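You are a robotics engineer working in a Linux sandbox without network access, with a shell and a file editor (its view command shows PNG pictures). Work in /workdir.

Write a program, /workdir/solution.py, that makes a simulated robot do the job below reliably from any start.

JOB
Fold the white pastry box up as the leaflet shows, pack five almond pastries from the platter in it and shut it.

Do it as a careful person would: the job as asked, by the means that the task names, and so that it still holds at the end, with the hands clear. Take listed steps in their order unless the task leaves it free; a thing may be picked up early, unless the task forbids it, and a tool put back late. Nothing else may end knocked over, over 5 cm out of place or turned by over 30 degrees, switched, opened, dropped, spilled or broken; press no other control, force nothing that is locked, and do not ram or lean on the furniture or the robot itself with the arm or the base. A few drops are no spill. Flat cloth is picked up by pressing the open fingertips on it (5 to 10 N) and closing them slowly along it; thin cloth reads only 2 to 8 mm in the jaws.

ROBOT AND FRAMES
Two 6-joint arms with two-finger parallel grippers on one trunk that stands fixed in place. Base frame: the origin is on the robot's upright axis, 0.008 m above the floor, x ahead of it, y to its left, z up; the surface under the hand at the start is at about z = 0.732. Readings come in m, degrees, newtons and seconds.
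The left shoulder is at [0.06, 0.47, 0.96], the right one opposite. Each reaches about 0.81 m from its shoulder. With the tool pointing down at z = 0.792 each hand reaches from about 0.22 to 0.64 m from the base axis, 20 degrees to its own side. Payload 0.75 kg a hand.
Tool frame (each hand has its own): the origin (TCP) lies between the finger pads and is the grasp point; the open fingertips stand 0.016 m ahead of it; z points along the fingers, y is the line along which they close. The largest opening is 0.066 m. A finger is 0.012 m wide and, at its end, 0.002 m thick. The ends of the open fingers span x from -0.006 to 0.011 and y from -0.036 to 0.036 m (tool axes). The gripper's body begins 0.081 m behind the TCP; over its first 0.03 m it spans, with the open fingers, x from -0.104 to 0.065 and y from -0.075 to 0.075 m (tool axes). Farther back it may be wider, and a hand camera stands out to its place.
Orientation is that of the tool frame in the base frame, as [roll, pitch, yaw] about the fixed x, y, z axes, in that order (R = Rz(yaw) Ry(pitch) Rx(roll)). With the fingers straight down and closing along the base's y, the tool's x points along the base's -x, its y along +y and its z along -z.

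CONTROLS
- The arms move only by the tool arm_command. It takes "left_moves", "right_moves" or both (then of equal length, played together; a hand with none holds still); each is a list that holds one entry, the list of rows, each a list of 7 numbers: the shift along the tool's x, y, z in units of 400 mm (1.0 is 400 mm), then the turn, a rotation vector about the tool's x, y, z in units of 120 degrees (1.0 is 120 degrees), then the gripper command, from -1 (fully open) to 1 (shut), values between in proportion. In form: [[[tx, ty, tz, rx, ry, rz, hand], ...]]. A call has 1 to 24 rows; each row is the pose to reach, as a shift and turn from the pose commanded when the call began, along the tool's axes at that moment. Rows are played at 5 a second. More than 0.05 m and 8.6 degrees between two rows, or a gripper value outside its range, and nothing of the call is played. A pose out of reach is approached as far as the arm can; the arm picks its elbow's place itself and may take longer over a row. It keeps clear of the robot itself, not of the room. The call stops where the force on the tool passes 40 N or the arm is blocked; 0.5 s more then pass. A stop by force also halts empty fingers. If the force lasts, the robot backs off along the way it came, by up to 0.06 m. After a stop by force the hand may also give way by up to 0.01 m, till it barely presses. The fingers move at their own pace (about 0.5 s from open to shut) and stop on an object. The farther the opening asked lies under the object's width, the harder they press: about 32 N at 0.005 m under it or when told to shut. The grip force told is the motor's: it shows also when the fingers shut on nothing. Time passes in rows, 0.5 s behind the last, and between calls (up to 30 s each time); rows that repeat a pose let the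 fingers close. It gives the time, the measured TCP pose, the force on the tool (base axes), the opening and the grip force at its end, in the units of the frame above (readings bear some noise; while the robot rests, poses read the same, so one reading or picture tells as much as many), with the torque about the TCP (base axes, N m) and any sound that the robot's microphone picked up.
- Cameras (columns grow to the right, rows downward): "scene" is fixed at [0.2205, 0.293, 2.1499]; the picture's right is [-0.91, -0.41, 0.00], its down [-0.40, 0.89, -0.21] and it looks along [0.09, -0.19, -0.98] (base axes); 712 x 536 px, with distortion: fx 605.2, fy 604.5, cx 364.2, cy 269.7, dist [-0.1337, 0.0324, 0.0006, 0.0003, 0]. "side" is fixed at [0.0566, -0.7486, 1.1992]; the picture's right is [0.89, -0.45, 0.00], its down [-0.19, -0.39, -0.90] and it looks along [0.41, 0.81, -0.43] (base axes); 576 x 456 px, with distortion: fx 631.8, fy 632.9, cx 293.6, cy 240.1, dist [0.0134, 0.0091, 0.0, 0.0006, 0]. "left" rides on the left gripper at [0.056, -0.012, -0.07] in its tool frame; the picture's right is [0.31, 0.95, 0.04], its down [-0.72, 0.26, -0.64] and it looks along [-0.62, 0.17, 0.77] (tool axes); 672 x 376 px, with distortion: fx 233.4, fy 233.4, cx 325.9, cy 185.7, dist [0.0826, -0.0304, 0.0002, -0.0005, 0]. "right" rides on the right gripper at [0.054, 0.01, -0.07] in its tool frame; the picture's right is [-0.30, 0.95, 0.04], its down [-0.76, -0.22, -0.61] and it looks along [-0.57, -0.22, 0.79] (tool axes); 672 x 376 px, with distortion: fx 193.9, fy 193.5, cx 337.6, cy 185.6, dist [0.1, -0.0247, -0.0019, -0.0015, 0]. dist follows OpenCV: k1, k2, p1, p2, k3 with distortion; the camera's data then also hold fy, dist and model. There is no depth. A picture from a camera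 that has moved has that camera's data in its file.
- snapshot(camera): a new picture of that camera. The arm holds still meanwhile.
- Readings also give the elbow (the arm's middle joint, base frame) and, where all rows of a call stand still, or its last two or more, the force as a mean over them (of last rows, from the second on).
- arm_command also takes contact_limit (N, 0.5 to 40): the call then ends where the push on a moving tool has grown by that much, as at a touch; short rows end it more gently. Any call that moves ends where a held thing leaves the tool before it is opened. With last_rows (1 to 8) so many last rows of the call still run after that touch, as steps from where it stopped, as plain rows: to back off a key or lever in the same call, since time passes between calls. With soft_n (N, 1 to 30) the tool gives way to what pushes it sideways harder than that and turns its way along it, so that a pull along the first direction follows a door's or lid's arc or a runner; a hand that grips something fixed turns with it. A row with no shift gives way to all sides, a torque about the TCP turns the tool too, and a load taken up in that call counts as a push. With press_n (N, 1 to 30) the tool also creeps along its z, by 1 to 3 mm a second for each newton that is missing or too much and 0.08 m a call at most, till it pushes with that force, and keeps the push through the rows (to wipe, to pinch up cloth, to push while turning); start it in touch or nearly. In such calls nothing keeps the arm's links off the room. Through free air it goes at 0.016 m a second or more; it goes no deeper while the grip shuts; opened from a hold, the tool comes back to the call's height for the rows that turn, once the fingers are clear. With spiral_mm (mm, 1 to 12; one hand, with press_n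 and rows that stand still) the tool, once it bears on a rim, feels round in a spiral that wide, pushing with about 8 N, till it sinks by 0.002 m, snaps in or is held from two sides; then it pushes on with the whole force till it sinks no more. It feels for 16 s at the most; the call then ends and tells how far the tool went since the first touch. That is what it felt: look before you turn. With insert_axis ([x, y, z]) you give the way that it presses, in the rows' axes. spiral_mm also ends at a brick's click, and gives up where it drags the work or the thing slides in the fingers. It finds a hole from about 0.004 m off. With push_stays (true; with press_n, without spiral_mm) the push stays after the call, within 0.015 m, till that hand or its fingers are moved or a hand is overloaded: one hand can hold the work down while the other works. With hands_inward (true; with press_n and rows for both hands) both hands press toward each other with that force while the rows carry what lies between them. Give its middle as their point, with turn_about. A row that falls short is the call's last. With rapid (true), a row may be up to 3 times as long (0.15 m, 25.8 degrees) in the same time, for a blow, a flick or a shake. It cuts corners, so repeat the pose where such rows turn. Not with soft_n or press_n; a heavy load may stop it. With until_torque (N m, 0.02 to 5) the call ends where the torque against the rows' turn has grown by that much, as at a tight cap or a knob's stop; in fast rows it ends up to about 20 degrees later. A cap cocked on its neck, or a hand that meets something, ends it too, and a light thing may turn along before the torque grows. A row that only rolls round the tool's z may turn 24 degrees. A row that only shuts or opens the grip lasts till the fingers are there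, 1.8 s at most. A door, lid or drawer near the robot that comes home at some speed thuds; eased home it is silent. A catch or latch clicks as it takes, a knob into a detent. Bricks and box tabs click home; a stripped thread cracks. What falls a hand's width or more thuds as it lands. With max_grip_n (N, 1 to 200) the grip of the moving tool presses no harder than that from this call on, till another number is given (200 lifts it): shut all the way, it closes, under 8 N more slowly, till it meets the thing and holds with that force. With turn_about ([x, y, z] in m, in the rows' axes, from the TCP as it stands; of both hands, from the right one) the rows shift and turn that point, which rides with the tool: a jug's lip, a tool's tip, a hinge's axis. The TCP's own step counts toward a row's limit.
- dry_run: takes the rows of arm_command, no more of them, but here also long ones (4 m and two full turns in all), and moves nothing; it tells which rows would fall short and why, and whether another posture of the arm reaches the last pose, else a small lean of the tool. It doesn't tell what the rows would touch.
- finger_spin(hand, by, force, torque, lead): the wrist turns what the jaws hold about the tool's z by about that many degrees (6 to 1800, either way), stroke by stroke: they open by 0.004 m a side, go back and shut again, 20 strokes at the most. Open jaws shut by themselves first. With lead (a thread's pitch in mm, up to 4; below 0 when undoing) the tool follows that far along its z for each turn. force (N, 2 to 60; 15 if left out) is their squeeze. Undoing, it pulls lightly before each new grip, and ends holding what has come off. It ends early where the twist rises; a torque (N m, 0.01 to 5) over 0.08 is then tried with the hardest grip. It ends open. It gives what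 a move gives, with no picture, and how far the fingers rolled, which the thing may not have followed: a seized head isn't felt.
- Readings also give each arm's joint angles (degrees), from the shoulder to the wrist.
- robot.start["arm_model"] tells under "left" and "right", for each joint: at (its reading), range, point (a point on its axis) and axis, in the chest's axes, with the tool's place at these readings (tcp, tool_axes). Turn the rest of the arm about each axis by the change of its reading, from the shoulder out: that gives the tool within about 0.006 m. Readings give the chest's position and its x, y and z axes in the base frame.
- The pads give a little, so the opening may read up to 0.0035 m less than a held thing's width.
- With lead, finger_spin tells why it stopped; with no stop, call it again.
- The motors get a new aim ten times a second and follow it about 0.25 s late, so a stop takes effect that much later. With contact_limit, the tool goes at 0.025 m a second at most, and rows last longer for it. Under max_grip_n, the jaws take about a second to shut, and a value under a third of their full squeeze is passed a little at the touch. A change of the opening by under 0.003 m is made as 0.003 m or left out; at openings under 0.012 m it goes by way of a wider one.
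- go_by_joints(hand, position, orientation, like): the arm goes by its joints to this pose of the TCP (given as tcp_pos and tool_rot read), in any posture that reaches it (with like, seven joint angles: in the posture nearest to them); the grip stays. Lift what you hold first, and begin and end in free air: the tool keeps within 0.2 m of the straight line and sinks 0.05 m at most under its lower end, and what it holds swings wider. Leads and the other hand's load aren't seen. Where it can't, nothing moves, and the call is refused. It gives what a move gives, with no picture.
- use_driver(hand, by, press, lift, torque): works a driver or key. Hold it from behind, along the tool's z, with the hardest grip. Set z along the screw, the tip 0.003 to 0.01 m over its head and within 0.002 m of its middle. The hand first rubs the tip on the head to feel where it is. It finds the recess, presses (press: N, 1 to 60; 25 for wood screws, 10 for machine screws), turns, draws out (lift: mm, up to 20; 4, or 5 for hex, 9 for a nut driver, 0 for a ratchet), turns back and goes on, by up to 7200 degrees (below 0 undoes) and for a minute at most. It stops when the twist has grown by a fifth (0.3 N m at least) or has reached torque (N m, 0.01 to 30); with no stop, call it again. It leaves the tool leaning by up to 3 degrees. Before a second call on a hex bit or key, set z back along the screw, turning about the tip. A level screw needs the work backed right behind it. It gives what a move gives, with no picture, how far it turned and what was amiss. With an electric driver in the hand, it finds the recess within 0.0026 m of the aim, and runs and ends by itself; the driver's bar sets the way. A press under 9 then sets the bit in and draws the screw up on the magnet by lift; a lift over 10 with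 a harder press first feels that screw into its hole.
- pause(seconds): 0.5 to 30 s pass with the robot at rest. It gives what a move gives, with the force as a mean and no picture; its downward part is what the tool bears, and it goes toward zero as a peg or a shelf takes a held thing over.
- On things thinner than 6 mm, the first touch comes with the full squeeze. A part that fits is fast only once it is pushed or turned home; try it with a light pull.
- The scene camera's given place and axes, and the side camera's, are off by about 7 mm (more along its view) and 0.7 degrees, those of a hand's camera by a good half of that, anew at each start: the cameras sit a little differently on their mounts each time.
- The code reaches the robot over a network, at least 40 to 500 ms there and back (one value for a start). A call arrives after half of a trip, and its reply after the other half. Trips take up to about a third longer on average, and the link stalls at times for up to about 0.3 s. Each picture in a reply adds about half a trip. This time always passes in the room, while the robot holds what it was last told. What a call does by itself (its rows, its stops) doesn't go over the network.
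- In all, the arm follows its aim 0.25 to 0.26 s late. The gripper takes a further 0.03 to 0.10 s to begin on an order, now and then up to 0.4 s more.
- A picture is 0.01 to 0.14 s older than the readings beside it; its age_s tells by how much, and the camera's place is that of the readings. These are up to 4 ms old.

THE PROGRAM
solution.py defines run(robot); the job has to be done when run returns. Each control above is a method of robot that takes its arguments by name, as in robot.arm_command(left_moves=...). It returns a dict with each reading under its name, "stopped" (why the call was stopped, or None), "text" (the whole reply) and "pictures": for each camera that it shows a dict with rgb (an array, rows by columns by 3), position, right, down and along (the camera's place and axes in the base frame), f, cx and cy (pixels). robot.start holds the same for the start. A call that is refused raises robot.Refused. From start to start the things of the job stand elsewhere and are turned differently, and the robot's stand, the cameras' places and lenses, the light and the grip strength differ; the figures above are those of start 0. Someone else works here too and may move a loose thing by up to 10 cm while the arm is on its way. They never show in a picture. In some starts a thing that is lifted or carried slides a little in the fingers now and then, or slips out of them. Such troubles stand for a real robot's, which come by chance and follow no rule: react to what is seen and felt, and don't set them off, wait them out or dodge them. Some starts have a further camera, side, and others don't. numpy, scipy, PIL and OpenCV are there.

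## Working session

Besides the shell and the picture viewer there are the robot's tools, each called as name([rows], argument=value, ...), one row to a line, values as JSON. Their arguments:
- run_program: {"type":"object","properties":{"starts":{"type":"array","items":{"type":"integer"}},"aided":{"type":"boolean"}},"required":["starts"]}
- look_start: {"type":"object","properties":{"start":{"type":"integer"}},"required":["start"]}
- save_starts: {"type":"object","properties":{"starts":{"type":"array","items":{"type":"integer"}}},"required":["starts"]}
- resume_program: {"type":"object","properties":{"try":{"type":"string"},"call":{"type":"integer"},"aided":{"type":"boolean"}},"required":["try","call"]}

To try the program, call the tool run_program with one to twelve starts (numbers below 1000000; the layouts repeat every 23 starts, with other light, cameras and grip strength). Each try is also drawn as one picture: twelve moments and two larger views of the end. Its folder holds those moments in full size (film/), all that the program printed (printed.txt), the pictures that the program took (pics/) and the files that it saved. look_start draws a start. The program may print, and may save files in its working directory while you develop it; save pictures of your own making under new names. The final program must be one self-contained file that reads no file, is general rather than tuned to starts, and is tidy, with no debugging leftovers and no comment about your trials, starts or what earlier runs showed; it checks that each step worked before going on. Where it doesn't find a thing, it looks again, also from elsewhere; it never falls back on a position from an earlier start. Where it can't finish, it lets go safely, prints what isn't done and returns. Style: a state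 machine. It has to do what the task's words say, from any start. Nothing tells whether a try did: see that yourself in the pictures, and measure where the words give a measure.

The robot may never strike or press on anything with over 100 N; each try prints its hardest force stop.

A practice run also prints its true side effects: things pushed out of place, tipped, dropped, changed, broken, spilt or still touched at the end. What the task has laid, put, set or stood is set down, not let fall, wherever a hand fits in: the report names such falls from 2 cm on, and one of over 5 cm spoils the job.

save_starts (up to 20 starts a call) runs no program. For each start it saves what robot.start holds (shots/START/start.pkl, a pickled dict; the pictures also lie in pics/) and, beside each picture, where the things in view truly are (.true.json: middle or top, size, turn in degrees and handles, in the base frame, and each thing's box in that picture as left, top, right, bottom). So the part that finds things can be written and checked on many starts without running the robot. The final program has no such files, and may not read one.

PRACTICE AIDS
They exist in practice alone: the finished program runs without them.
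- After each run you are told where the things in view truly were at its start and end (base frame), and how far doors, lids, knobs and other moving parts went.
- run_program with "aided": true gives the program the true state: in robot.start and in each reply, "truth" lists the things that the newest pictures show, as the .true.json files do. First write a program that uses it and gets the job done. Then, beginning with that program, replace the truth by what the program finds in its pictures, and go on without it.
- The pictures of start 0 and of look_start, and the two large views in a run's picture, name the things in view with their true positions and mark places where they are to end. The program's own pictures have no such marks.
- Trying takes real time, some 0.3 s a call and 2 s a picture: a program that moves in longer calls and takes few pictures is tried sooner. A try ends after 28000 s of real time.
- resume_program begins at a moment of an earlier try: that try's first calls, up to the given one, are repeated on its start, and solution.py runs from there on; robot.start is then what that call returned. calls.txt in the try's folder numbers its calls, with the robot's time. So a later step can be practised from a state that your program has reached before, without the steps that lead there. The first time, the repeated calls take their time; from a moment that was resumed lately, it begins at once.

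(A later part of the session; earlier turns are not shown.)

```bash
cd /workdir && cat src/box.py src/room.py
```

```text
PASTRIES = 5
CARD = 0.003
HALF = CARD / 2
FOOT = (0, -0.0931, -HALF)
LOCKED = {"front": 90, "rim": 90, "inner": 90, "near front ear": 90, "far front ear": 90}
SPRUNG = {"front": 52, "rim": 53, "inner": 57}


def mirrored(half):
    return half + [(-x, y) for x, y in half[::-1]]


def blank():
    """The die-cut blank: name -> (parent, hinge point, outward direction, outline), flat, in mm.

    x runs from the near side to the far side, y from the front wall to the lid.
    """
    parts = {
        "floor": (None, (0, 0), (0, 1), mirrored([(111.5, -91.6), (111.5, 91.6)])),
        "front": ("floor", (0, -91.6), (0, -1), mirrored([(111.5, -140.8), (111.5, -91.6)])),
        "rim": ("front", (0, -140.8), (0, -1), mirrored([(109.2, -147.5), (109.2, -140.8)])),
        "inner": ("rim", (0, -147.5), (0, -1),
                  mirrored([(45, -195.1), (45, -198.2), (78, -198.2), (78, -195.1), (106.4, -195.1), (108.9, -147.5)])),
        "back": ("floor", (0, 91.6), (0, 1), mirrored([(111.5, 91.6), (111.5, 140.8)])),
        "lid": ("back", (0, 140.8), (0, 1), mirrored([(107.5, 140.8), (107.5, 314)])),
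        "flap": ("lid", (0, 314), (0, 1), mirrored([(102.7, 314), (91, 355.3)])),
    }
    for side, s in (("near", -1), ("far", 1)):
        for name, parent, hinge, out, outline in (
                ("side", "floor", (111.5, 0), (1, 0), [(111.5, -88.2), (161.1, -88.2), (161.1, 88.2), (111.5, 88.2)]),
                ("front ear", side + " side", (136.8, -88.2), (0, -1),
                 [(113.8, -148.6), (149, -148.6), (159.2, -130), (159.2, -88.2), (113.8, -88.2)]),
                ("back ear", side + " side", (136.8, 88.2), (0, 1),
                 [(113.8, 88.2), (159.2, 88.2), (159.2, 126), (149, 144.4), (113.8, 144.4)]),
                ("wing", "lid", (106.6, 227.5), (1, 0),
                 [(106.6, 146), (118, 149.5), (128, 158), (138.2, 171.9), (148.5, 191.2), (148.5, 291.7), (106.6, 307.8)])):
            parts[f"{side} {name}"] = (parent, (s * hinge[0], hinge[1]), (s * out[0], out[1]),
                                       [(s * x, y) for x, y in outline][::s])
    return parts


def straddle(H, inner, tilt, gap, along=0.0):
    """Fingers across a crease H: the inner fingertip at (y, z) = inner, the closing line raised by tilt."""
    y, z = vec(0, cos(tilt), sin(tilt)), vec(0, sin(tilt), -cos(tilt))
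    return H @ frame(tool_axes(z, y), vec(along, *inner) + y * gap / 2)


class Panel:
    """A stiff part of the blank. Its frame: x along its crease, y across the panel, z to the box's inside."""

    def __init__(self, parent, hinge, out, outline):
        self.parent = parent
        self.flat = frame(tool_axes(UP, vec(*out, 0)), vec(*hinge, 0) / 1000)
        self.outline = apply(inv(self.flat), np.c_[outline, np.zeros(len(outline))] / 1000)
        self.length = self.outline[:, 1].max()
        marks, ways = [], []
        for a, b in zip(self.outline, np.roll(self.outline, -1, 0)):
            count = int(np.linalg.norm(b - a) / 0.004)
            marks.extend(np.linspace(a, b, count + 1)[1:-1])
            ways.extend([unit(b - a)] * (count - 1))
        self.marks, self.ways = np.array(marks), np.array(ways)


PANELS = {name: Panel(*data) for name, data in blank().items()}


class Box:
    """Where the box's floor is and how far each crease is bent."""

    LINKS = [(list(PANELS).index(panel.parent), inv(PANELS[panel.parent].flat) @ panel.flat)
             for panel in PANELS.values() if panel.parent]

    def __init__(self, pose, angles=None):
        self.pose = pose
        self.angles = {name: 0.0 for name in PANELS} | (angles or {})

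    def frames(self):
        frames = frame(turn((1, 0, 0), list(self.angles.values())))
        frames[0] = self.pose
        for k, (parent, link) in enumerate(self.LINKS, 1):
            frames[k] = frames[parent] @ link @ frames[k]
        return frames

    def panel(self, name):
        return self.frames()[list(PANELS).index(name)]

    def crease(self, name):
        """The frame that the panel would have if its own crease were flat."""
        return self.bent({name: 0}).panel(name)

    def astride(self, name, height, along=0.0):
        """Fingers astride a standing panel, their tips `height` from its crease."""
        angle = self.angles[name]
        return straddle(self.crease(name), (height * cos(angle), height * sin(angle)), angle - 90, 0, along)

    @property
    def locked(self):
        return self.angles["front"] + self.angles["rim"] + self.angles["inner"] > 255

    @property
    def tipped(self):
        return self.pose[2, 1] > 0.05

    @property
    def standing_sides(self):
        return [name for name in ("near side", "far side") if self.angles[name] > 55]

    def bent(self, angles):
        return Box(self.pose, self.angles | angles)

    def faces(self, eye):
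        """For each panel, the frame of the face that is seen from the eye."""
        frames = self.frames()
        frames[:, :3, 3] += HALF * frames[:, :3, 2] * np.sign(((eye - frames[:, :3, 3]) * frames[:, :3, 2]).sum(1))[:, None]
        return dict(zip(PANELS, frames))

    def drawing(self, eye):
        """The (label, corners) of the faces seen from the eye, hindmost first."""
        faces = [(k, apply(T, PANELS[name].outline)) for k, (name, T) in enumerate(self.faces(eye).items(), 1)]
        return sorted(faces, key=lambda face: face[1][:, 2].mean() - 0.1 * np.linalg.norm(face[1].mean(0) - eye))

    def blocks(self):
        return [block(T, panel.outline.min(0), panel.outline.max(0)) for T, panel in zip(self.frames(), PANELS.values())]

    def rim(self):
        """Points along the edges of all panels."""
        return np.vstack([apply(T, np.linspace(panel.outline, np.roll(panel.outline, 1, 0), 8).reshape(-1, 3))
                          for T, panel in zip(self.frames(), PANELS.values())])


class Pastry:
    """A pastry's frame: x along it, z up, in its middle."""

    LENGTH, WIDTH, HEIGHT = 0.099, 0.0345, 0.0235
    HALF = vec(LENGTH, WIDTH, HEIGHT) / 2
    WAYS = np.array([unit(way) for way in itertools.product((-1, -0.1, 0.1, 1), repeat=3)])

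    def __init__(self, pose):
        self.pose = pose

    def skin(self):
        """Points on the rounded corners."""
        return apply(self.pose, np.sign(self.WAYS) * (self.HALF - 0.009) + 0.009 * self.WAYS)

    def hold(self, tilt):
        """Fingers across the pastry, their tips close over what it lies on."""
        depth = (self.HEIGHT / 2 - 0.003 - self.WIDTH / 2 * abs(sin(tilt))) / cos(tilt)
        return self.pose @ frame(turn((1, 0, 0), tilt) @ DOWN) @ shift(0, 0, depth)

    def rolled(self, angle):
        """The pastry rolled about its length and raised so that it rests on its edge."""
        rise = (self.WIDTH * abs(sin(angle)) - self.HEIGHT * (1 - cos(angle))) / 2
        return Pastry(self.pose @ frame(turn((1, 0, 0), angle), (0, 0, rise)))

    def lies_at(self, other):
        D = inv(other.pose) @ self.pose
        return abs(D[0, 3]) < 0.016 and abs(D[1, 3]) < 0.013 and abs(D[1, 0]) < sin(14)
def block(pose, low, high):
    return inv(pose), np.asarray(low, float), np.asarray(high, float)


def clearance(balls, blocks):
    """Least distance between balls (x, y, z, radius) and blocks."""
    least = 1.0
    for undo, low, high in blocks:
        P = apply(undo, balls[:, :3])
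        out = np.maximum(low - P, P - high)
        least = min(least, (np.linalg.norm(np.maximum(out, 0), axis=1) + np.minimum(out.max(1), 0) - balls[:, 3]).min())
    return least


def grasp(flip, lean):
    """The tool's pose in the frame of a step: turned over or not, and leaning about the closing line."""
    return (shift(0, 0, -0.0049 * abs(sin(lean))) @ frame(turn((0, 1, 0), lean) @ turn(UP, 180 * flip))
            @ shift(-0.0033, 0, 0))


def spaced(frames, density=1):
    """Frames along the way through the given ones, not far apart and not needlessly close."""
    def apart(A, B):
        return density * max(np.linalg.norm(B[:3, 3] - A[:3, 3]) / 0.04, np.linalg.norm(rotvec(A[:3, :3].T @ B[:3, :3])) / 14)

    out = [frames[0]]
    for B in frames[1:]:
        A, count = out[-1], int(apart(out[-1], B))
        if apart(A, B) > 0.45 or B is frames[-1]:
            out += [blend(A, B, t) for t in np.arange(1, count + 1) / (count + 1)] + [B]
    return out


class Task:
    """The frames that a hand is to go through, led by one that lies `above` the first (a height or a vector).

    The tool may lean by up to `lean`, or by the angles listed there. The hand keeps off the box if that is `solid`.
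    Meanwhile the other hand stands at the end of the task `partner`.
    """

    def __init__(self, arm, frames, gap, lean=0, above=0.06, solid=True, partner=None):
        self.arm, self.gap, self.solid, self.partner = arm, gap, solid, partner
        leans = sorted(range(-lean, lean + 1, 10) if np.isscalar(lean) else lean, key=abs)
        self.grasps = [(abs(lean) / 150, grasp(flip, lean)) for lean in leans for flip in (0, 1)]
        self.frames = [shift(above * UP if np.isscalar(above) else above) @ frames[0], *frames]
        self.samples = spaced(self.frames)

    def as_held(self):
        """The task, with the tool held as it is now."""
        self.grasps = [(0, self.arm.grasp)]
        return self


class Cramped(Trouble):
    """The box has to stand elsewhere for this step; the arguments tell how to drag it there."""


class Stuck(Trouble):
    """There is no place for the box where this step can be done."""


class Mover(Rig):
    """Brings the hands to their work without touching anything on the way."""

    PARK = vec(-65, -10, 100, 0, 90, 0)
    BODY = [block(np.eye(4), (-0.3, -0.63, 0.775), (0.187, 0.63, 0.836))] + [
        block(shift(0.06, y, 0.83), (-0.1, -0.1, 0), (0.135, 0.1, 0.06)) for y in (-0.47, 0.47)]

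    def __init__(self, robot):
        super().__init__(robot)
        self.box, self.backdrop, self.table, self.things, self.drags = None, None, 0.74, [], 0
        self.random = np.random.default_rng(0)

    def other(self, arm):
        return self.right if arm is self.left else self.left

    def ease(self, arm, postures, gap, blocks, fingers=False, beside=None):
        """How comfortable a run of postures is: 1 with ample room, below 0 if it can't be done.

        The fingers count against the blocks and the table only if `fingers` is set; `beside` is the other arm.
        """
        if np.abs(np.diff(postures, axis=0)).max(initial=0) > 70:
            return -9.0
        margin = min(arm.margin(q) for q in postures) / 10
        if margin < 0:
            return margin - 2
        balls = arm.balls(postures, gap)
        body, balls = balls[:, 0 if fingers else 6:].reshape(-1, 4), balls.reshape(-1, 4)
        room = min(clearance(balls, self.BODY + self.things), (body[:, 2] - body[:, 3]).min() - self.table + 0.01,
                   clearance(body, blocks) + 0.01)
        if beside is not None:
            apart = np.linalg.norm(balls[:, None, :3] - beside[:, :3], axis=2) - balls[:, 3:] - beside[:, 3]
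            room = min(room, apart.min() + 0.005)
        return min(1.0, margin, room / 0.015)

    def choose(self, task, move=np.eye(4), beside=None, least=-99.0):
        """The best way to hold the tool through a task, the box being moved by `move`: (worth, ease, grasp)."""
        arm, best = task.arm, (-99.0, -99.0, None)
        blocks = Box(move @ self.box.pose, self.box.angles).blocks() if task.solid else []
        if task.partner and beside is None:
            other, G = task.partner.arm, self.choose(task.partner, move)[2]
            if G is None:
                return best
            beside = other.balls(other.angles(move @ task.partner.frames[-1] @ G), task.partner.gap)
        for cost, G in task.grasps:
            if best[0] > 1 - cost:
                break
            postures = list(itertools.takewhile(lambda q: q is not None and arm.margin(q) / 10 > least,
                                                (arm.angles(move @ F @ G) for F in task.samples)))
            if len(postures) == len(task.samples):
                ease = self.ease(arm, postures, task.gap, blocks, beside=beside)
                worth = ease - cost - abs(postures[0][5] - arm.q[5]) / 4000
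                best = max(best, (worth, ease, G), key=lambda option: option[0])
        return best

    def aside(self, arm):
        other = self.other(arm)
        return other.balls(other.q, other.gap)

    def travel(self, arm, goal):
        """Go to these joint angles, by a detour if the straight way is not free."""
        beside, gap, blocks = self.aside(arm), max(arm.gap, arm.aim_gap), self.box.blocks() if self.box else []

        def raised(q, up, back):
            T = arm.chain.forward(q + arm.offset)
            inward = unit((arm.chain.shoulder - T[:3, 3]) * (1, 1, 0))
            return arm.angles(shift(up * UP + back * inward) @ T)

        def ease(stops):
            if any(q is None for q in stops):
                return -9.0
            way = [q for a, b in zip(stops, stops[1:]) for q in np.linspace(a, b, int(np.abs(b - a).max() / 1.5) + 3)]
            return self.ease(arm, way or stops, gap, blocks, True, beside)

        enough, ways = min(0.9, ease([arm.q]), ease([goal])) - 0.05, []
        for rise in [None] + [(up, back) for up in (0.05, 0.11, 0.18) for back in (0, 0.06)]:
            middle = [raised(q, *rise) for q in (arm.q, goal)] if rise else []
            for stops in [middle[:1], middle[1:], middle][:1 + len(middle)]:
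                ways.append((ease([arm.q, *stops, goal]), stops))
                if ways[-1][0] >= enough:
                    break
            if ways[-1][0] >= enough:
                break
        worth, stops = max(ways, key=lambda way: way[0])
        if worth < min(0, enough):
            raise Trouble(f"the {arm.name} arm has no free way")
        for q in stops + [goal]:
            self.jump(arm, q)

    def park(self, *arms):
        for arm in arms:
            if np.abs(arm.q - self.PARK).max() > 8:
                self.travel(arm, self.PARK)

    def best_place(self, tasks, moving, place, low, high):
        """Search the poses `place(*x)` for one near x = 0 where these tasks are easy: the ease, and the poses that lead there.

        `moving(poses)` is the task that takes the box along.
        """
        here, rim = self.box.pose, apply(inv(self.box.pose), self.box.rim())
        low_points = [apply(inv(here), F[:3, 3]) for task in tasks for F in task.samples if F[2, 3] < self.table + 0.05]
        feet = np.vstack([0.9 * PANELS["floor"].outline, *low_points])

        def spare(pose):
            return clearance(np.pad(apply(pose, rim), ((0, 0), (0, 1))), self.BODY + self.things)

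        def way_to(pose):
            ends = [(*T[:2, 3], yaw_of(T)) for T in (here, pose)]
            stops = [*itertools.product(*zip(*ends)), *self.random.normal(np.mean(ends, 0), (0.04, 0.04, 15), (12, 3))]
            detours = [[frame(turn(UP, yaw - yaw_of(T)) @ T[:3, :3], (x, y, T[2, 3])) for T in (here, pose)] for x, y, yaw in stops]
            for way in [[pose]] + [[*detour, pose] for detour in detours]:
                if all(spare(F) > enough - 0.002 for F in spaced([here, *way], 3)) and self.choose(moving(way), least=0)[1] > 0:
                    return way

        enough, best = min(0.01, spare(here) - 0.001), (-9.0, -9.0, [], 0 * vec(*low))
        for count, scale, unless in ((500, None, 1), (2000, None, -1), (80, 0.15, 1), (60, 0.07, 1), (40, 0.03, 1)):
            xs = self.random.uniform(low, high, (count * (best[0] < unless), len(low)))
            if scale:
                xs = best[3] + self.random.normal(0, scale, xs.shape) * (vec(*high) - low)
            for x in sorted(np.clip(xs, low, high), key=np.linalg.norm):
                cost, ease, pose = np.linalg.norm(x) / 400, 0.8, place(*x)
                if ease - cost < best[0] or not self.backdrop.bears(apply(pose, feet)[:, :2]).all() or spare(pose) < enough:
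                    continue
                least = max(-0.7, best[0] + cost)
                for task in tasks:
                    if ease > least:
                        ease = min(ease, self.choose(task, pose @ inv(here), least=least)[1])
                worth = ease - cost - 2 * max(0, 0.3 - ease)
                way = ease > least and worth > best[0] and way_to(pose)
                if way:
                    best = worth, ease, way, x
        return best[1:3]

    def handles(self):
        """How the left hand might move the box: pinching a side wall, upright or leaning in, or pressing on the floor."""
        box = self.box
        for more, name in itertools.product((0, 25), box.standing_sides):
            along = apply(inv(box.crease(name)) @ box.pose, (0, 0.045 if box.angles["back"] < 15 else -0.04, 0))[0]
            yield box.bent({name: box.angles[name] + more}).astride(name, 0.032, along), True
        for u in (0, -0.05, 0.05):
            yield straddle(box.pose, (0.02, HALF), 0, 0.06, u), False

    def make_room(self, *tasks):
        """Make sure that the box stands where the hands can do these tasks."""
        def place(x, y, yaw):
            return shift(x / 1000, y / 1000, 0) @ self.box.pose @ frame(turn(UP, yaw / 4))

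        def moving(poses):
            frames = [pose @ inv(self.box.pose) @ hold for pose in (self.box.pose, *poses)]
            return Task(self.left, frames, *((0.03, 20, 0.05) if pinch else (0.06, 30, 0.07)), False)

        now, options = min(self.choose(task)[1] for task in tasks), []
        for hold, pinch in self.handles() if now < (0.3 if self.drags < 2 else -0.1) else ():
            if self.choose(moving([]))[1] > 0.05 and all(worth < 0.45 for worth, _ in options):
                least, most = 4 * pinch * (vec(-25, 42) - yaw_of(self.box.pose))
                ease, way = self.best_place(tasks, moving, place, (-130, -280, least), (130, 200, most))
                if ease > max(-0.1, now + 0.4 * (now > -0.05)):
                    options.append((ease + 0.15 * pinch, Cramped(moving(way), pinch, way[-1])))
        if options:
            raise max(options, key=lambda option: option[0])[1]
        if now < -0.1:
            raise Stuck("there is no room for the hands")

    def approach(self, task, alone=True):
        """Bring the hand to the first frame of the task, held so that it can go through all of them."""
        arm, other = task.arm, self.other(task.arm)
        if alone:
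            self.make_room(task)
        if not (task.partner or self.engaged(other)) and self.choose(task, beside=self.aside(arm) + (0, 0, 0, 0.04))[0] < self.choose(task)[0]:
            self.park(other)
        _, ease, G = self.choose(task, beside=self.aside(arm))
        if ease < -0.3:
            raise Trouble(f"the {arm.name} hand has no room")
        self.travel(arm, arm.angles(shift(0.004 * UP) @ task.frames[0] @ G))
        arm.grasp = G
        arm.aim = arm.tips
        return Path(arm).to(task.frames[0], task.gap).to().to()

    def withdraw(self, arm, gap=None, by=0.06):
        """Let go, take the load off and draw the fingers back."""
        back = unit(UP - arm.pose[:3, 2])
        path = Path(arm).to(gap=gap, push=0, rows=2).to()
        self.play(path.to(shift(0.008 * back) @ arm.aim, rows=2).to(shift(by * back) @ arm.aim, step=0.02))

    def engaged(self, arm):
        """Whether the fingers are at the box or down at the table."""
        fingers = arm.balls(arm.q, arm.gap)[:6]
        return arm.pose[2, 3] < self.table + 0.045 or bool(self.box) and clearance(fingers, self.box.blocks()) < 0.008

    def let_go(self, *arms):
        """Open the hands a little and draw them back from whatever they are at."""
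        for arm in arms:
            for by in (0.07, 0.04, 0.02):
                try:
                    if self.engaged(arm):
                        self.play(Path(arm).to(arm.tips, min(OPEN, arm.gap + 0.016), push=0, rows=3), max_grip_n=200)
                        self.withdraw(arm, by=by)
                except Trouble:
                    continue
```

```bash
cd /workdir && sed -n 1,300p src/fold.py
```

```text
SHUTTING_LINE = -0.045


def swung(H, degrees):
    """The motion that turns things about a crease."""
    return about(H[:3, 3], H[:3, 0], degrees)


def opening(slant, depth):
    """Finger gap round a panel that meets the closing line at `slant`, its edge `depth` up the outer finger."""
    return max(CARD, (depth * cos(slant) + CARD) / sin(slant) - 0.096 * depth)


def span(a, b, step):
    """From a (left out) to b in steps no longer than step."""
    return np.linspace(a, b, int(np.ceil(abs(b - a) / step - 1e-6)) + 1)[1:]


class Folder(Watcher):
    """The folds of the box."""

    def __init__(self, robot):
        super().__init__(robot)
        self.lifts = collections.defaultdict(lambda: itertools.cycle(((-2.1, 7), (-3.0, 8), (-2.5, 10), (-1.5, 7))))

    def check_grip(self, arm, name, least=0.0008, most=0.008):
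        if not least < arm.gap < most:
            raise Trouble(f"the {name} is not between the fingers")

    def lift_ear(self, name):
        """Press beside the crease with one finger and raise the ear's end with the other, a little differently each time."""
        arm, H, length = self.left, self.box.crease(name), PANELS[name].length
        gap, inner, top, (start, squeeze) = length + 0.005, (-0.005, HALF), 46, next(self.lifts[name])
        H = shift(np.copysign(0.008, -PANELS[name].flat[0, 3]) * self.box.pose[:3, 0]) @ H
        frames = [straddle(H, inner, tilt, gap) for tilt in (start, top)]
        path = self.approach(Task(arm, frames, OPEN)).to(straddle(H, (-0.006, 0.012), start, OPEN), step=0.02)
        path.to(straddle(H, (-0.006, HALF + 0.001), start, OPEN), step=0.004)
        path.to(straddle(H, (-0.006, HALF), start, OPEN), push=-2 * UP).to().to(frames[0], gap).to()
        self.play(path.to(push=-13 * UP).to(gap=gap - 0.012).to(rows=5), max_grip_n=squeeze); self.note('caught', arm)
        self.check_grip(arm, name, length - 0.005, OPEN)
        inset, path = arm.gap + 0.001 - length, Path(arm)
        for tilt in span(start, top, 3.5):
            inner = (-inset - 0.004 * tilt / top, HALF)
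            path.to(straddle(H, inner, tilt, arm.gap), push=-14 * UP - 4 * H[:3, 1])
        self.play(path)
        self.note('lifted', arm)
        path = Path(arm)
        for tilt in span(top, 24, 6):
            path.to(straddle(H, inner, tilt, arm.gap), push=-8 * UP)
        self.play(path.to(straddle(H, inner, 24, OPEN), OPEN, push=0, rows=2), max_grip_n=200)
        self.withdraw(arm)
        self.box.angles[name] = 20

    def raise_by_ear(self, side, top=54):
        """Take the raised back ear across its width and turn the side up with it."""
        arm, H, width = self.left, self.box.crease(side + " side"), 0.0454
        along = apply(inv(H) @ self.box.panel(side + " back ear"), (0, 0.029, 0))[0]
        F = straddle(H, (0.0023, HALF), -1, width, along)
        path = self.approach(Task(arm, [F, swung(H, top) @ F], OPEN, 20))
        path.to(shift(0.012 * UP) @ F, step=0.02).to(shift(0.003 * UP) @ F, rows=2)
        path.to(gap=width + 0.002, rows=2).to(F, width - 0.015, push=-3 * UP, rows=3).to(rows=3)
        self.play(path, max_grip_n=22)
        self.check_grip(arm, side + " back ear", 0.037, 0.05)
        path = Path(arm)
        for tilt in span(0, top, 3.5):
            path.to(swung(H, tilt) @ F, push=-8 * UP)
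        self.play(path.to(rows=8))
        self.note('top', arm)
        path = Path(arm)
        for tilt in span(top, top - 22, 6):
            path.to(swung(H, tilt) @ F, push=-3 * UP)
        self.play(path, max_grip_n=200)
        self.withdraw(arm, 0.06)
        self.box.angles[side + " side"] = 25

    def turn_up(self, name, goal, first, room=0.0, along=0.0, hold=3.0, steepest=50):
        """One stroke: close the fingers round a panel's edge, the tool tilted by `first`, and bend it toward goal.

        `room` is how far the crease floats over the table; it is brought down as the fingers close.
        """
        arm, H, angle, length = self.left, self.box.crease(name), self.box.angles[name], PANELS[name].length
        first = max(first, angle - 90)
        depth = min(0.036, (length - 0.004) * sin(angle - first), (length * sin(angle) + room - 0.002) / cos(first))
        shut = 90 if depth > 0.029 else 58

        def width(slant):
            return opening(slant, depth)

        def holding(tilt, slant):
            a = tilt + slant
            edge = length * vec(cos(a), sin(a)) + HALF * vec(sin(a), -cos(a))
            return straddle(H, edge + depth * vec(sin(tilt), -cos(tilt)), tilt, -width(slant), along)

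        slant, last = angle - first, min(steepest, goal - shut + 3)
        start, wide = holding(first, slant), min(OPEN, width(slant) + 0.018)
        path = self.approach(Task(arm, [start, holding(first, shut), holding(last, shut)], wide, 10, 0.05))
        path.to(start @ shift(0, 0.002, -0.004), step=0.015).to().to(start, width(slant), rows=3)
        path.to(push=-7 * UP)
        for s in span(slant, shut, 3.5):
            path.to(holding(first, s), max(0, width(s) - 0.010))
        self.play(path.to(gap=0, rows=2)); self.note('shut', arm)
        self.check_grip(arm, name, most=0.03)
        slant = min(np.arange(slant, 91), key=lambda s: abs(width(s) - arm.gap - 0.001) - s * 1e-7)
        path = Path(arm).to(holding(first, slant), step=0.004)
        for tilt in span(first, last, 3.5):
            path.to(holding(tilt, slant))
        self.play(path); self.note(f'top {slant:.0f}', arm)
        self.take(self.robot.pause(seconds=hold))
        path = Path(arm)
        for tilt in span(last, max(-10, 0.58 * (last + slant) - slant), 6):
            path.to(holding(tilt, slant), push=-2 * UP)
        self.play(path)
        self.withdraw(arm, min(OPEN, arm.gap + 0.022), by=0.05)
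        self.box.angles[name] = 0.57 * (last + slant)

    def twist_ear(self, name, goal=158, hold=10):
        """The right hand pins the flat front flap; the left pinches an ear of a standing side and swings it in."""
        arm, H, angle = self.left, self.box.crease(name), self.box.angles[name]
        up = np.copysign(1, H[2, 0])
        F = H @ frame(tool_axes((-up, 0, 0), UP), (0.004 * up, 0.034, 0))
        pinning = Task(self.right, [self.pin(0.05 if name == "near front ear" else -0.05, -0.175)], 0.05, (30, 40, 50), 0.04)
        twisting = Task(arm, [swung(H, a) @ F for a in (angle, max(angle, 65), goal)], 0.025, 20, 0.04, partner=pinning)
        self.make_room(pinning, twisting)
        self.press(pinning, 15)
        self.play(self.approach(twisting, alone=False).to(twisting.frames[1], step=0.015).to(gap=0, rows=3).to())
        self.check_grip(arm, name)
        path = Path(arm).to(push=-5 * UP)
        for a in span(angle, goal, 7):
            path.to(swung(H, a) @ F)
        self.play(path); self.note('twisted', arm, self.right)
        self.take(self.robot.pause(seconds=hold))
        path = Path(arm)
        for a in span(goal, 0.55 * goal, 7):
            path.to(swung(H, a) @ F)
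        self.play(path)
        self.withdraw(arm, 0.022, by=0.04)
        self.withdraw(self.right)
        self.box.angles[name] = 0.53 * goal

    def drag(self, task, pinch, pose):
        """Move the box to this pose."""
        self.drags += 1
        self.tow(task) if pinch else self.slide(task)
        self.box.pose = pose

    def slide(self, task):
        self.press(task, 10)
        path = Path(task.arm)
        for A, B in zip(task.frames[1:], task.frames[2:]):
            path.to(push=6 * unit(B[:3, 3] - A[:3, 3] - 1e-4 * UP) - 10 * UP).to(B, step=0.008)
        self.play(path.to()); self.note('dragged', self.left)
        self.withdraw(task.arm, by=0.07)

    def tow(self, task):
        arm = task.arm
        self.play(self.approach(task, alone=False).to(task.frames[1], step=0.015).to(gap=0, rows=3).to())
        self.check_grip(arm, "side wall")
        path = Path(arm)
        for F in task.frames[1:]:
            path.to(shift(0.007 * UP) @ F, step=0.01, degrees=2.5, rows=2)
        self.play(path.to(task.frames[-1], rows=2)); self.note('towed', arm)
        self.withdraw(arm, 0.025, by=0.05)

    def raise_front(self):
        """The left hand lifts the box by its near side, the right gets under the front flap and stands it up."""
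        left, right, box = self.left, self.right, self.box
        hold = box.astride("near side", 0.015)
        lifted = swung(box.panel("flap") @ shift(0, PANELS["flap"].length, 0), -5) @ hold
        H = box.crease("front")

        def pushing(out, height):
            return straddle(H, (out, height), 0, 0, 0.07) @ frame(turn(UP, 90))

        arc = [pushing(0.103 * cos(a) - 0.010, 0.103 * sin(a) - 0.038) for a in (28, 36, 44, 52, 60)]
        arc += [pushing(0.064 * cos(a) + 0.004, 0.064 * sin(a) - 0.003) for a in (66, 74, 82, 90, 95)]
        before, under = pushing(0.12, 0.006), pushing(0.096, 0.004)
        lifting = Task(left, [hold, lifted], 0.03, 30)
        raising = Task(right, [before, under, *arc], 0, (-25, 25, -35, 35, -45, 45), 0.04, partner=lifting)
        self.make_room(lifting, raising)
        self.play(self.approach(lifting, alone=False).to(hold, step=0.02).to(gap=0, rows=3).to().to(lifted, step=0.008))
        self.check_grip(left, "near side")
        self.play(self.approach(raising, alone=False).to(before, step=0.015).to(under, step=0.008)); self.note('under', left, right)
        self.play(Path(left).to(hold, rows=8).to(push=-8 * UP), Path(right).to(arc[0], rows=8)); self.note('down', left, right)
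        path = Path(right)
        for F in arc[1:]:
            path.to(F, step=0.006)
        self.play(path); self.note('up', left, right)
        self.take(self.robot.pause(seconds=8))
        path = Path(right)
        for a in span(90, 48, 5):
            path.to(pushing(0.064 * cos(a) + 0.004 + 0.02 * max(0, 1 - (a - 48) / 21), 0.064 * sin(a) - 0.003))
        self.play(path)
        self.play(Path(right).to(pushing(0.12, 0.08), step=0.02))
        self.withdraw(left, 0.025)
        box.angles["front"] = 50

    def front_point(self, front, rim, inner, inset=0.0):
        """In the front crease's (y, z): a point on the inner wall's outside, with the creases so bent."""
        box = self.box.bent({"front": front, "rim": rim, "inner": inner})
        return apply(inv(box.crease("front")) @ box.panel("inner"), (0, 0.0476 - inset, -HALF))[1:]

    def pin(self, u, v):
        """Both fingertips on the flat card, side by side across the box."""
        return self.box.pose @ frame(tool_axes(-UP, vec(1, 0, 0)), (u, v, HALF))

    def press(self, task, force):
        F = task.frames[1]
        path = self.approach(task, alone=False).to(shift(0.006 * UP) @ F, step=0.02)
        self.play(path.to(F, push=-force * UP, rows=3).to())

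    def crease_front(self):
        """Press one fingertip on the front wall, close to its top, and bend the inner wall over it with the other finger."""
        arm, H, angles = self.left, self.box.crease("front"), self.box.angles

        def bending(front, rim, inner):
            tip = 0.046 * vec(cos(front), sin(front)) + HALF * vec(-sin(front), cos(front))
            y, z = self.front_point(front, rim, inner) - tip
            tilt = max(-10, np.degrees(np.arctan2(z, y)) - 75)
            gap = y * cos(tilt) + z * sin(tilt) - 0.096 * (z * cos(tilt) - y * sin(tilt))
            return straddle(H, tip, tilt, gap, 0.025), gap

        rest, full, end = vec(*(angles[name] for name in SPRUNG)), (20, 85, 20), (32, 48, 10)
        taut = np.maximum(rest * (0, 1, 1), (24, 14, 12))
        start, gap = bending(*rest)
        frames = [start, *(bending(*bend)[0] for bend in np.linspace(taut, full, 5))]
        path = self.approach(Task(arm, frames, min(OPEN, gap + 0.02), 20, 0.07)).to(start, step=0.015).to(gap=gap, rows=3)
        for t in span(0, 1, 0.1):
            F, gap = bending(*(rest + t * (taut - rest)))
            path.to(F, gap - 0.003 * t, -12 * t * UP)
        self.play(path); self.note('taut', arm)
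        path = Path(arm)
        for bend in np.linspace(taut, full, 22):
            F, gap = bending(*bend)
            path.to(F, gap - 0.005, -16 * UP)
        self.play(path); self.note('creased', arm)
        self.take(self.robot.pause(seconds=10))
        path = Path(arm)
        for k, bend in enumerate(np.linspace(full, end, 10)):
            F, gap = bending(*bend)
            path.to(F, gap - 0.0005 * (9 - k), 1.5 * (k - 9) * UP)
        self.play(path)
        self.withdraw(arm, 0.034, by=0.07)
        angles.update(zip(SPRUNG, end))

    def rolling(self, front, total, height, off=0.0):
        """One fingertip near the inner wall's edge and one `height` up the front wall's outside: the frame and the gap."""
        rim = np.interp(total - front, (0, 58, 105, 180), (0, 48, 82, 76))
        tip = self.front_point(front, rim, total - front - rim, 0.008)
        y, z = height * vec(cos(front), sin(front)) + (HALF + off, 0) - tip
        tilt = np.degrees(np.arctan2(z, y))
        tilt, gap = (tilt, min(OPEN, np.hypot(y, z))) if tilt > -48 else (-48, 0.054)
        return straddle(self.box.crease("front"), tip, tilt, gap), gap

    def lock_front(self):
        """The left hand pins the box; the right stands the front up, rolls the inner wall over and squeezes it home."""
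        arm, angles = self.right, self.box.angles
        front, hook = angles["front"], angles["rim"] + angles["inner"]
        totals = np.maximum.accumulate(np.minimum(185, (front + hook, 72 + hook, 88 + hook, 165)))
        stages = np.c_[(front, max(front, 60), 85, 86), totals, (0.041, 0.041, 0.041, 0.025)]
        frames = [self.rolling(*stage)[0] for stage in [*stages, *((90, total, 0.012) for total in (190, 230, 270))]]
        before = shift(-0.018 * self.box.pose[:3, 1]) @ frames[0]
        pinning = Task(self.left, [self.pin(0, 0.045)], 0.04, (-35,), 0.06)
        task = Task(arm, [before, *frames, self.on_front(6)], 0.05, 30, 0.03, partner=pinning)
        self.make_room(pinning, task)
        self.press(pinning, 18)
        path = self.approach(task, alone=False).to(before, self.rolling(*stages[0])[1], step=0.012).to(frames[0], step=0.008)
        for a, b in zip(stages, stages[1:]):
            for stage in np.linspace(a, b, int(np.abs(b - a).max() / 4) + 3)[1:]:
                path.to(*self.rolling(*stage))
        self.play(path); self.note('stood', arm)
        total = self.roll_over(totals[-1])
        latched = total > 245 and self.latch()
        path = Path(arm).to(push=0)
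        for total in span(min(total, 265), 150, 6):
            path.to(*self.rolling(90, total, np.interp(total, (165, 190), (0.025, 0.013)), 0.003))
        self.play(path); self.note('released', arm)
        self.withdraw(arm, by=0.05)
        self.withdraw(self.left, by=0.08)
        angles.update(LOCKED if latched else SPRUNG)

    def roll_over(self, total):
        """Press and then squeeze the inner wall round, step by step as it gives way; tells how far it has turned."""
        arm, H, force = self.right, self.box.crease("front"), 10
        for _ in range(20):
            goal = min(270, total + 9)
            F, gap = self.rolling(np.interp(goal, (195, 220), (86, 90)), goal, np.interp(goal, (165, 190), (0.025, 0.012)))
            gap = min(gap, arm.gap) - np.interp(total, (185, 205), (0, 0.009)) if total > 185 else gap + 0.003
            self.play(Path(arm).to(F, max(0, gap), -3 * H[:3, 1] - force * UP, rows=3).to())
            if total > 200:
                now = min(range(180, 271), key=lambda a: abs(self.rolling(90, a, 0.012)[1] - arm.gap))
            else:
                y, z = apply(inv(H) @ arm.tips, (0, -arm.gap / 2, 0))[1:] - (-0.001, 0.052)
                now = np.degrees(np.arctan2(z, y)) % 360 + 2
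            self.note(f'{force} N {now:.0f}', arm)
            force = min(24, force + 4) if now < total + 4 else max(8, force - 5)
            total = max(now, 165)
            if total > 259 or total > 245 and force > 19:
                break
```

```bash
cd /workdir && sed -n 300,548p src/fold.py; cat src/job.py
```

```text
                break
        return total

    def latch(self):
        """Squeeze the double wall and rock the fingers, which works the tabs over the floor and into their slots."""
        arm = self.right
        for height in (0.012, 0.012, 0.006, 0.006):
            if arm.tips[2, 3] > self.box.pose[2, 3] + height + 0.003 and height < 0.01:
                self.play(Path(arm).to(self.on_front(0, height, 0.03), 0.03, push=-8 * UP, rows=4).to(rows=3)); self.note('low', arm)
            self.play(Path(arm).to(self.on_front(-4, height), 0, -8 * UP, rows=4).to(self.on_front(-14, height), rows=3).to(rows=2)); self.note('squeezed', arm)
            self.play(Path(arm).to(self.on_front(8, height - 0.002), push=-20 * UP, rows=8).to(rows=4)); self.note('home', arm)
            if "click" in self.heard:
                break
        return arm.gap < 0.0115

    def on_front(self, tilt, height=0.007, gap=0.0097):
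        """Fingers astride the double front wall, the outer one on its outside."""
        return straddle(self.box.crease("front"), (HALF, height), tilt, -gap)

    def seat_front(self):
        """Press on top of the front wall so that its tabs go right into their slots."""
        F = self.pin(0, -0.0868) @ shift(0, 0, -0.051)
        task = Task(self.left, [F], 0.06, 20, 0.03)
        self.make_room(task)
        self.press(task, 10); self.note('top', self.left)
        self.play(Path(self.left).to(push=-18 * UP, rows=2).to(rows=3).to(push=-26 * UP, rows=2).to(rows=6)); self.note('top', self.left)
        self.withdraw(self.left, by=0.04)

    def holding_front(self, *poses):
        """The task of holding the front wall while the box goes through these poses."""
        frames = [pose @ inv(self.box.pose) @ self.on_front(-5 if pose[2, 1] > 0.05 else 6) for pose in poses]
        return Task(self.right, frames, 0.03, (20, -20), 0.06 * (poses[0][2, 1] < 0.05), False)

    def take_front(self, *poses):
        """Grip the double front wall with the right hand, so that it can bring the box to these poses."""
        path = self.approach(self.holding_front(self.box.pose, *poses), alone=False)
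        path.to(shift(0.055 * UP) @ self.on_front(0)).to().to(self.on_front(0), step=0.012)
        self.play(path.to(push=-3 * UP).to(gap=0, rows=3).to().to(push=-10 * UP)); self.note('pinch', self.right)
        self.check_grip(self.right, "front wall", 0.005, 0.014)

    def carry(self, pose):
        """With the front wall in the right hand, slide the box and tip it on its front edge."""
        tilts = [-5 if T[2, 1] > 0.05 else 6 for T in (self.box.pose, pose)]
        path = Path(self.right).to(self.on_front(min(tilts)), push=-9 * UP, degrees=4)
        self.box.pose = pose
        self.play(path.to(self.on_front(min(tilts)), step=0.008, degrees=3).to(self.on_front(tilts[1]), degrees=4).to())

    def round_edge(self, name, tilt, slant, depth=0.031):
        """Fingers round the edge of a wing or the flap, which meets the closing line at `slant`."""
        H, a = self.box.crease(name), tilt + slant
        edge = PANELS[name].length * vec(cos(a), sin(a)) + HALF * vec(sin(a), -cos(a))
        along = apply(inv(H) @ self.box.panel("lid"), (0, 0.1, 0))[0]
        return straddle(H, edge + depth * vec(sin(tilt), -cos(tilt)), tilt, -opening(slant, depth), along)

    def plan_aloft(self, name, goal):
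        H, angle = self.box.crease(name), self.box.angles[name]
        wide = straddle(H, (0.002, 0.006), angle - 30, OPEN, apply(inv(H) @ self.box.panel("lid"), (0, 0.1, 0))[0])
        frames = [self.round_edge(name, *grip) for grip in ((angle - 50, 50), (angle - 50, 90), (goal - 87, 90))]
        return Task(self.left, [wide, *frames], OPEN, 40, 0.045 * H[:3, 2])

    def present(self, flat, tips, *tasks):
        """Carry the box near the pose `flat`, tipped by an angle within `tips`, to where these tasks are easy."""
        def place(x, y, yaw, tip):
            return shift(x / 1000, y / 1000, 0) @ flat @ about(FOOT, UP, yaw / 3) @ about(FOOT, (1, 0, 0), tip / 2)

        def moving(poses):
            return self.holding_front(self.box.pose, *poses).as_held()

        holding, yaw = Task(self.right, [self.on_front(-5 if tips[0] else 6)], 0.01, 0, 0, False).as_held(), yaw_of(flat)
        ease, way = self.best_place([holding, *tasks], moving, place, (-100, -120, -75 - 3 * yaw, 2 * tips[0]), (100, 100, 120 - 3 * yaw, 2 * tips[1]))
        if ease < -0.1:
            raise Stuck("there is no room to fold the lid")
        for pose in way:
            self.carry(pose)
        P('present', round(ease, 1), len(way), I(mm(way[-1][:3, 3])), I(rotvec(way[-1][:3, :3])))

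    def fold_lid(self, strokes):
        """The right hand tips the box forward, so that its lid floats, and the left makes these (panel, goal, hold) strokes."""
        flat = self.box.pose
        tipped = [flat @ about(FOOT, UP, yaw - yaw_of(flat)) @ about(FOOT, (1, 0, 0), 15) for yaw in (-5, 38)]
        self.make_room(self.holding_front(flat, *tipped))
        self.take_front(*tipped)
        try:
            for name, goal, hold in strokes:
                self.lookout(self.left)
                self.present(flat, (10, 30), self.plan_aloft(name, goal))
                self.see(self.left); self.note('tipped', self.right)
                self.fold_aloft(name, goal, hold)
        finally:
            self.let_go(self.left)
            self.lookout(self.left)
            self.present(flat, (0, 0))
        self.withdraw(self.right, 0.03)

    def fold_aloft(self, name, goal, hold):
        """Close the fingers round a panel of the floating lid and turn it over its crease."""
        arm, task, first, last = self.left, self.plan_aloft(name, goal), self.box.angles[name] - 50, goal - 87
        path = self.approach(task, alone=False).to(task.frames[1], step=0.012).to(task.frames[2], opening(50, 0.031), rows=5)
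        for slant in span(50, 90, 3.5):
            path.to(self.round_edge(name, first, slant), max(0, opening(slant, 0.031) - 0.010))
        self.play(path.to(gap=0, rows=2)); self.note('shut', arm, self.right)
        self.check_grip(arm, name, most=0.02)
        path = Path(arm)
        for tilt in span(first, last, 4.5):
            path.to(self.round_edge(name, tilt, 90))
        self.play(path); self.note('top', arm, self.right)
        self.take(self.robot.pause(seconds=hold))
        path = Path(arm)
        for tilt in span(last, 0.58 * goal - 90, 6):
            path.to(self.round_edge(name, tilt, 90))
        self.play(path.to(gap=0.03, rows=3).to().to(path.end[0] @ shift(0, 0, -0.055), step=0.015))
        self.box.angles[name] = 0.55 * goal

    def behind_lid(self, back, lid, reach=0.153, off=0.0):
        """Fingertips on the lid's outside, `reach` from its crease, with the back wall and the lid so bent."""
        point = apply(self.box.bent({"back": back, "lid": lid}).panel("lid"), (0, reach, -HALF - off))
        lean = np.interp(back + lid, (85, 170), (50, 40))
        axes = self.box.pose[:3, :3] @ turn((1, 0, 0), -lean) @ tool_axes(-UP, vec(1, 0, 0))
        return frame(axes, point) @ shift(0.0049 * np.interp(back + lid + lean, (170, 190), (1, -1)), 0, 0)

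    def plan_raising(self, start=21):
        """The tasks of pinning the floor, of lifting the lid by a wing, and of standing it up from `start` on."""
        arm, box, options = self.left, self.box, []
        H = box.crease("back")
        for wing in ("near wing", "far wing"):
            F = box.astride(wing, 0.013, apply(inv(box.crease(wing)) @ box.panel("lid"), (0, 0.075, 0))[0])
            F = about(F[:3, 3], H[:3, 0], -33) @ F
            options.append(Task(arm, [F, swung(H, 70 - box.angles["back"]) @ F], 0.03, 0, -0.055 * F[:3, 2]))
        lifting = max(options, key=lambda task: self.choose(task)[0])
        arc = [self.behind_lid(a, 6, off=0.020 * np.tan(np.radians(max(0, 49 - a)))) for a in span(start - 17, 88, 4)]
        arc += [self.behind_lid(90, a) for a in (10, 14, 18, 22)]
        return Task(self.right, [self.pin(0, 0.0)], 0.04, (30,), 0.06), lifting, Task(arm, arc, 0.04, 0, -0.04 * arc[0][:3, 2])

    def lift_lid(self):
        """The right hand pins the floor and the left lifts the lid by a wing."""
        arm, H, (pinning, lifting, _) = self.left, self.box.crease("back"), self.plan_raising()
        start = self.box.angles["back"]
        self.press(pinning, 15)
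        F, path = lifting.frames[1], self.approach(lifting, alone=False)
        self.play(path.to(F, step=0.015).to(gap=0, rows=3).to())
        self.check_grip(arm, "wing")
        path = Path(arm)
        for a in [*span(start, 70, 4), *[70] * 10, *span(70, 32, 4)]:
            path.to(swung(H, a - start) @ F)
        self.play(path); self.note('lifted', arm)
        self.withdraw(arm, 0.025, by=0.05)
        self.withdraw(self.right, by=0.08)
        self.box.angles.update(back=21, lid=4)

    def stand_lid(self):
        """The right hand pins the floor; the left gets behind the lifted lid and stands it up."""
        arm, (pinning, _, standing) = self.left, self.plan_raising(self.box.angles["back"])
        self.press(pinning, 15)
        path = self.approach(standing, alone=False)
        for F in standing.frames[1:]:
            path.to(F, step=0.012)
        self.play(path.to()); self.note('up', arm)
        self.take(self.robot.pause(seconds=10))
        path = Path(arm)
        for a in span(100, 48, 5):
            path.to(self.behind_lid(a, 6))
        self.play(path.to(path.end[0] @ shift(0, 0, -0.05), step=0.02))
        self.withdraw(self.right, by=0.08)
        self.box.angles.update(back=42, lid=8)

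    def before_front(self, v, height):
        """Fingertips side by side, coming from in front of the box."""
        return self.box.pose @ frame(turn((1, 0, 0), 45) @ tool_axes(-UP, vec(1, 0, 0)), (SHUTTING_LINE, v, height)) @ shift(-0.0049, 0, 0)

    def press_over(self, name, goal=160, hold=10):
        """Take a standing wing by its edge and carry that over toward the lid, leaning on it."""
        arm, H, angle = self.left, self.box.crease(name), self.box.angles[name]
        along, reach = apply(inv(H) @ self.box.panel("lid"), (0, 0.1, 0))[0], PANELS[name].length - 0.007

        def holding(a):
            return straddle(H, reach * vec(cos(a), sin(a)), np.interp(a, (50, 90, 145), (-15, 0, 46)), 0, along)

        path = self.approach(Task(arm, [holding(a) for a in (angle, 110, goal)], 0.03, 20, 0.04))
        self.play(path.to(holding(angle), step=0.015).to().to(gap=0, rows=3).to(rows=4), max_grip_n=12)
        self.check_grip(arm, name)
        path = Path(arm).to(push=-8 * UP)
        for a in span(angle, goal, 5):
            path.to(holding(a), push=-np.interp(a, (90, 130), (8, 14)) * UP)
        self.play(path.to()); self.note('over', arm)
        for force in (18, 22, 26):
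            if arm.tips[2, 3] > arm.aim[2, 3] + 0.0015:
                self.play(Path(arm).to(push=-force * UP, rows=2).to()); self.note('more', arm)
        self.take(self.robot.pause(seconds=hold))
        path = Path(arm)
        for a in span(goal, 0.59 * goal, 6):
            path.to(holding(a), push=-np.interp(a, (100, 160), (2, 12)) * UP)
        self.play(path, max_grip_n=200)
        self.withdraw(arm, 0.025, by=0.04)
        self.box.angles[name] = 0.59 * goal

    def on_corner(self, lid, flap, reach=0.025):
        """One fingertip on the lid and the other on its flap, `reach` from the crease: the frame and the gap."""
        box = self.box.bent({"back": 88, "lid": lid + 2, "flap": flap})
        low, high = apply(box.panel("flap"), (SHUTTING_LINE, reach, -HALF)), apply(box.panel("lid"), (SHUTTING_LINE, 0.15, -HALF))
        return frame(tool_axes(np.cross(high - low, box.pose[:3, 0]), high - low), (low + high) / 2), np.linalg.norm(high - low)

    def plan_shutting(self, back=42, lid=8):
        """The tasks of stopping the box at its front, of swinging the lid over, and of tucking the flap in."""
        stop, flap = self.before_front(-0.095, 0.04), self.box.angles["flap"]
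        arc = [self.behind_lid(a, lid, np.interp(a, (45, 90), (0.15, 0.08))) for a in span(back - 12, 90, 4)]
        arc += [self.behind_lid(90, a, np.interp(a, (10, 58), (0.08, 0.06))) for a in span(lid, 58, 3)]
        arc = [shift(SHUTTING_LINE * self.box.pose[:3, 0]) @ F for F in arc]
        backing = frame(arc[-1][:3, :3], apply(self.box.pose, (SHUTTING_LINE, 0.0945, 0.038))) @ shift(0.0049, 0, 0)
        taken, gap = self.on_corner(66, flap)
        coming = [frame(taken[:3, :3], self.on_corner(a, flap)[0][:3, 3]) for a in span(48, 66, 3)]
        return (Task(self.right, [stop], 0.04, 0, -0.03 * stop[:3, 2]),
                Task(self.left, [*arc, backing], 0.04, 0, -0.04 * arc[0][:3, 2], False),
                Task(self.right, [*coming, self.on_corner(78, 103)[0]], gap, 40, 0.012, False))

    def shut_lid(self):
        """The left hand swings the lid over and then backs the box; the right tucks the flap in and presses the lid home."""
        left, right, angles, ahead = self.left, self.right, self.box.angles, self.box.pose[:3, 1]
        stopping, swinging, tucking = self.plan_shutting(angles["back"], angles["lid"])
        (_, *arc, backing), (_, *coming, _) = swinging.frames, tucking.frames
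        self.make_room(stopping, swinging, tucking)
        self.play(self.approach(stopping, alone=False).to(stopping.frames[1], step=0.01))
        path = self.approach(swinging, alone=False)
        for F in arc:
            path.to(F, step=0.012)
        self.play(path.to()); self.note('half', left, right)
        angles.update(back=90, lid=58)
        self.play(Path(right).to(self.before_front(-0.14, 0.07), step=0.02))
        path = self.approach(tucking, alone=False)
        for F in coming:
            path.to(F)
        self.play(path.to(push=-3 * UP)); self.note('taken', left, right)
        path = Path(left).to(shift(0.012 * UP + 0.02 * ahead) @ arc[-1], step=0.012).to(shift(0.025 * (UP + ahead)) @ backing, step=0.015)
        self.play(path.to(shift(0.012 * ahead) @ backing, step=0.012).to(backing, step=0.004).to()); self.note('backed', left, right)
        for lid, bend, force in ((68, 80, 4), (70, 95, 7), (73, 102, 9), (76, 102, 9)):
            self.play(Path(right).to(*self.on_corner(lid, bend), force * ahead - 3 * UP, rows=5).to(), Path(left).to(push=-0.7 * force * ahead, rows=5))
            self.note(f'tuck {lid} {bend}', left, right)

        def on_lid(lid):
            point = apply(inv(self.box.pose) @ self.box.bent({"lid": lid}).panel("lid"), (0, 0.155, -HALF))
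            return straddle(self.box.pose, point[1:], 14, -0.05, SHUTTING_LINE)

        self.play(Path(right).to(on_lid(79), 0.05, -3 * UP, rows=6), Path(left).to(push=0, rows=5)); self.note('off', left, right)
        for a in (83, 87, 90):
            self.play(Path(right).to(on_lid(a), push=-3 * UP, rows=3).to()); self.note(f'down {a}', left, right)
        self.take(self.robot.pause(seconds=10))
        self.play(Path(left).to(shift(0.03 * ahead) @ backing, step=0.01))
        self.withdraw(left, by=0.08); self.note('left off')
        self.withdraw(right, by=0.09)
        angles.update(back=90, lid=90)


class State(enum.Enum):
    """The steps of the job, each with the number of turns that it may take."""

    SURVEY = ("finding the flat box", 4)
    SIDES = ("folding the sides up", 26)
    EARS = ("folding the ears in", 16)
    FRONT = ("raising the front wall", 6)
    CREASE = ("bending the inner wall", 6)
    LOCK = ("locking the inner wall", 12)
    WINGS = ("folding the wings and the flap", 14)
    LID = ("raising the lid", 10)
    PACK = ("packing the pastries", 18)
    SHUT = ("shutting the box", 7)
    DONE = ("", 1)


class Job(Packer):
    """The state machine. In each turn, a state does the next thing that the box is seen to lack, or hands on."""

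    def __init__(self, robot):
        super().__init__(robot)
        self.state, self.turns, self.presses = State.SURVEY, collections.Counter(), 0

    def run(self):
        while self.state is not State.DONE and self.turns[self.state] < self.state.value[1] and self.turn():
            self.turns[self.state] += 1
        self.let_go(self.right, self.left)
        self.attempt(self.park, *self.arms)
        if self.state is not State.DONE:
            print("Not done:", ", ".join(state.value[0] for state in list(State)[list(State).index(self.state):-1]))

    def turn(self):
        """One turn of the present state, and a look at what came of it; tells whether the job can go on."""
        drags = self.drags
        following = self.attempt(getattr(self, "on_" + self.state.name.lower() + "_state"))
        self.drags *= self.drags > drags
        self.state = following or self.state
        return following or self.state is State.SURVEY or any(self.attempt(look) for look in (self.watch, self.search, self.search))

    def attempt(self, action, *arguments):
        """The result of the action, or None if the box had to be moved first or something went wrong."""
        try:
            return action(*arguments)
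        except Cramped as cramped:
            self.attempt(self.drag, *cramped.args)
        except Trouble as trouble:
            print(f"While {self.state.value[0]}: {trouble}")
            self.let_go(self.right, self.left)

    def on_survey_state(self):
        self.calibrate()
        return State.SIDES

    def on_sides_state(self):
        sides = [side for side in ("near", "far") if self.box.angles[side + " side"] < 76]
        for side in sorted(sides, key=lambda side: self.box.angles[side + " side"] + self.box.angles[side + " back ear"] < 10):
            angle = self.box.angles[side + " side"]
            try:
                if angle > 12:
                    return self.turn_up(side + " side", 139, 0 if angle < 45 else -12, hold=3 if angle < 45 else 12)
                return self.raise_by_ear(side) if self.box.angles[side + " back ear"] > 10 else self.lift_ear(side + " back ear")
            except Stuck:
                continue
        if sides:
            raise Stuck("there is no room for the hand")
        return State.EARS

    def on_ears_state(self):
        for name in ("far back ear", "near back ear", "near front ear", "far front ear"):
            if self.box.angles[name] < 74:
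                return self.twist_ear(name)
        return State.FRONT

    def on_front_state(self):
        return self.raise_front() if self.box.angles["front"] < 30 else State.CREASE

    def on_crease_state(self):
        return self.crease_front() if self.box.angles["rim"] + self.box.angles["inner"] < 42 else State.LOCK

    def on_lock_state(self):
        if not self.box.locked:
            self.heard, self.presses = "", 0
            return self.lock_front()
        if self.presses >= (1 if self.heard.count("click") >= 2 else 3):
            return State.WINGS
        self.seat_front()
        self.presses += 1

    def on_wings_state(self):
        angles = self.box.angles
        strokes = [(name, *rest) for name, least, *rest in (("far wing", 45, 140, 3), ("near wing", 45, 140, 3), ("flap", 40, 98, 1))
                   if angles[name] < least]
        if strokes:
            return self.fold_lid(strokes)
        for name in ("near wing", "far wing"):
            if angles[name] < 87:
                return self.press_over(name, 156)
        return State.LID

    def on_lid_state(self):
        if self.box.angles["back"] > 34:
            return State.PACK
        if self.box.angles["back"] > 12:
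            return self.stand_lid()
        raising, shutting = self.plan_raising(), self.plan_shutting()
        for tasks in ([*self.plan_packing(), *raising, *shutting], [*raising, *shutting], raising):
            try:
                self.make_room(*tasks)
            except Stuck:
                continue
            return self.lift_lid()
        raise Stuck("there is no room for the hands")

    def on_pack_state(self):
        self.find_pastries()
        if sum(map(self.packed, self.pastries)) == PASTRIES:
            return State.SHUT
        platter = self.things.pop()
        try:
            self.pack_one()
        finally:
            self.things.append(platter)

    def on_shut_state(self):
        return self.shut_lid() if self.box.angles["back"] + self.box.angles["lid"] < 172 else State.DONE


def run(robot):
    Job(robot).run()
```

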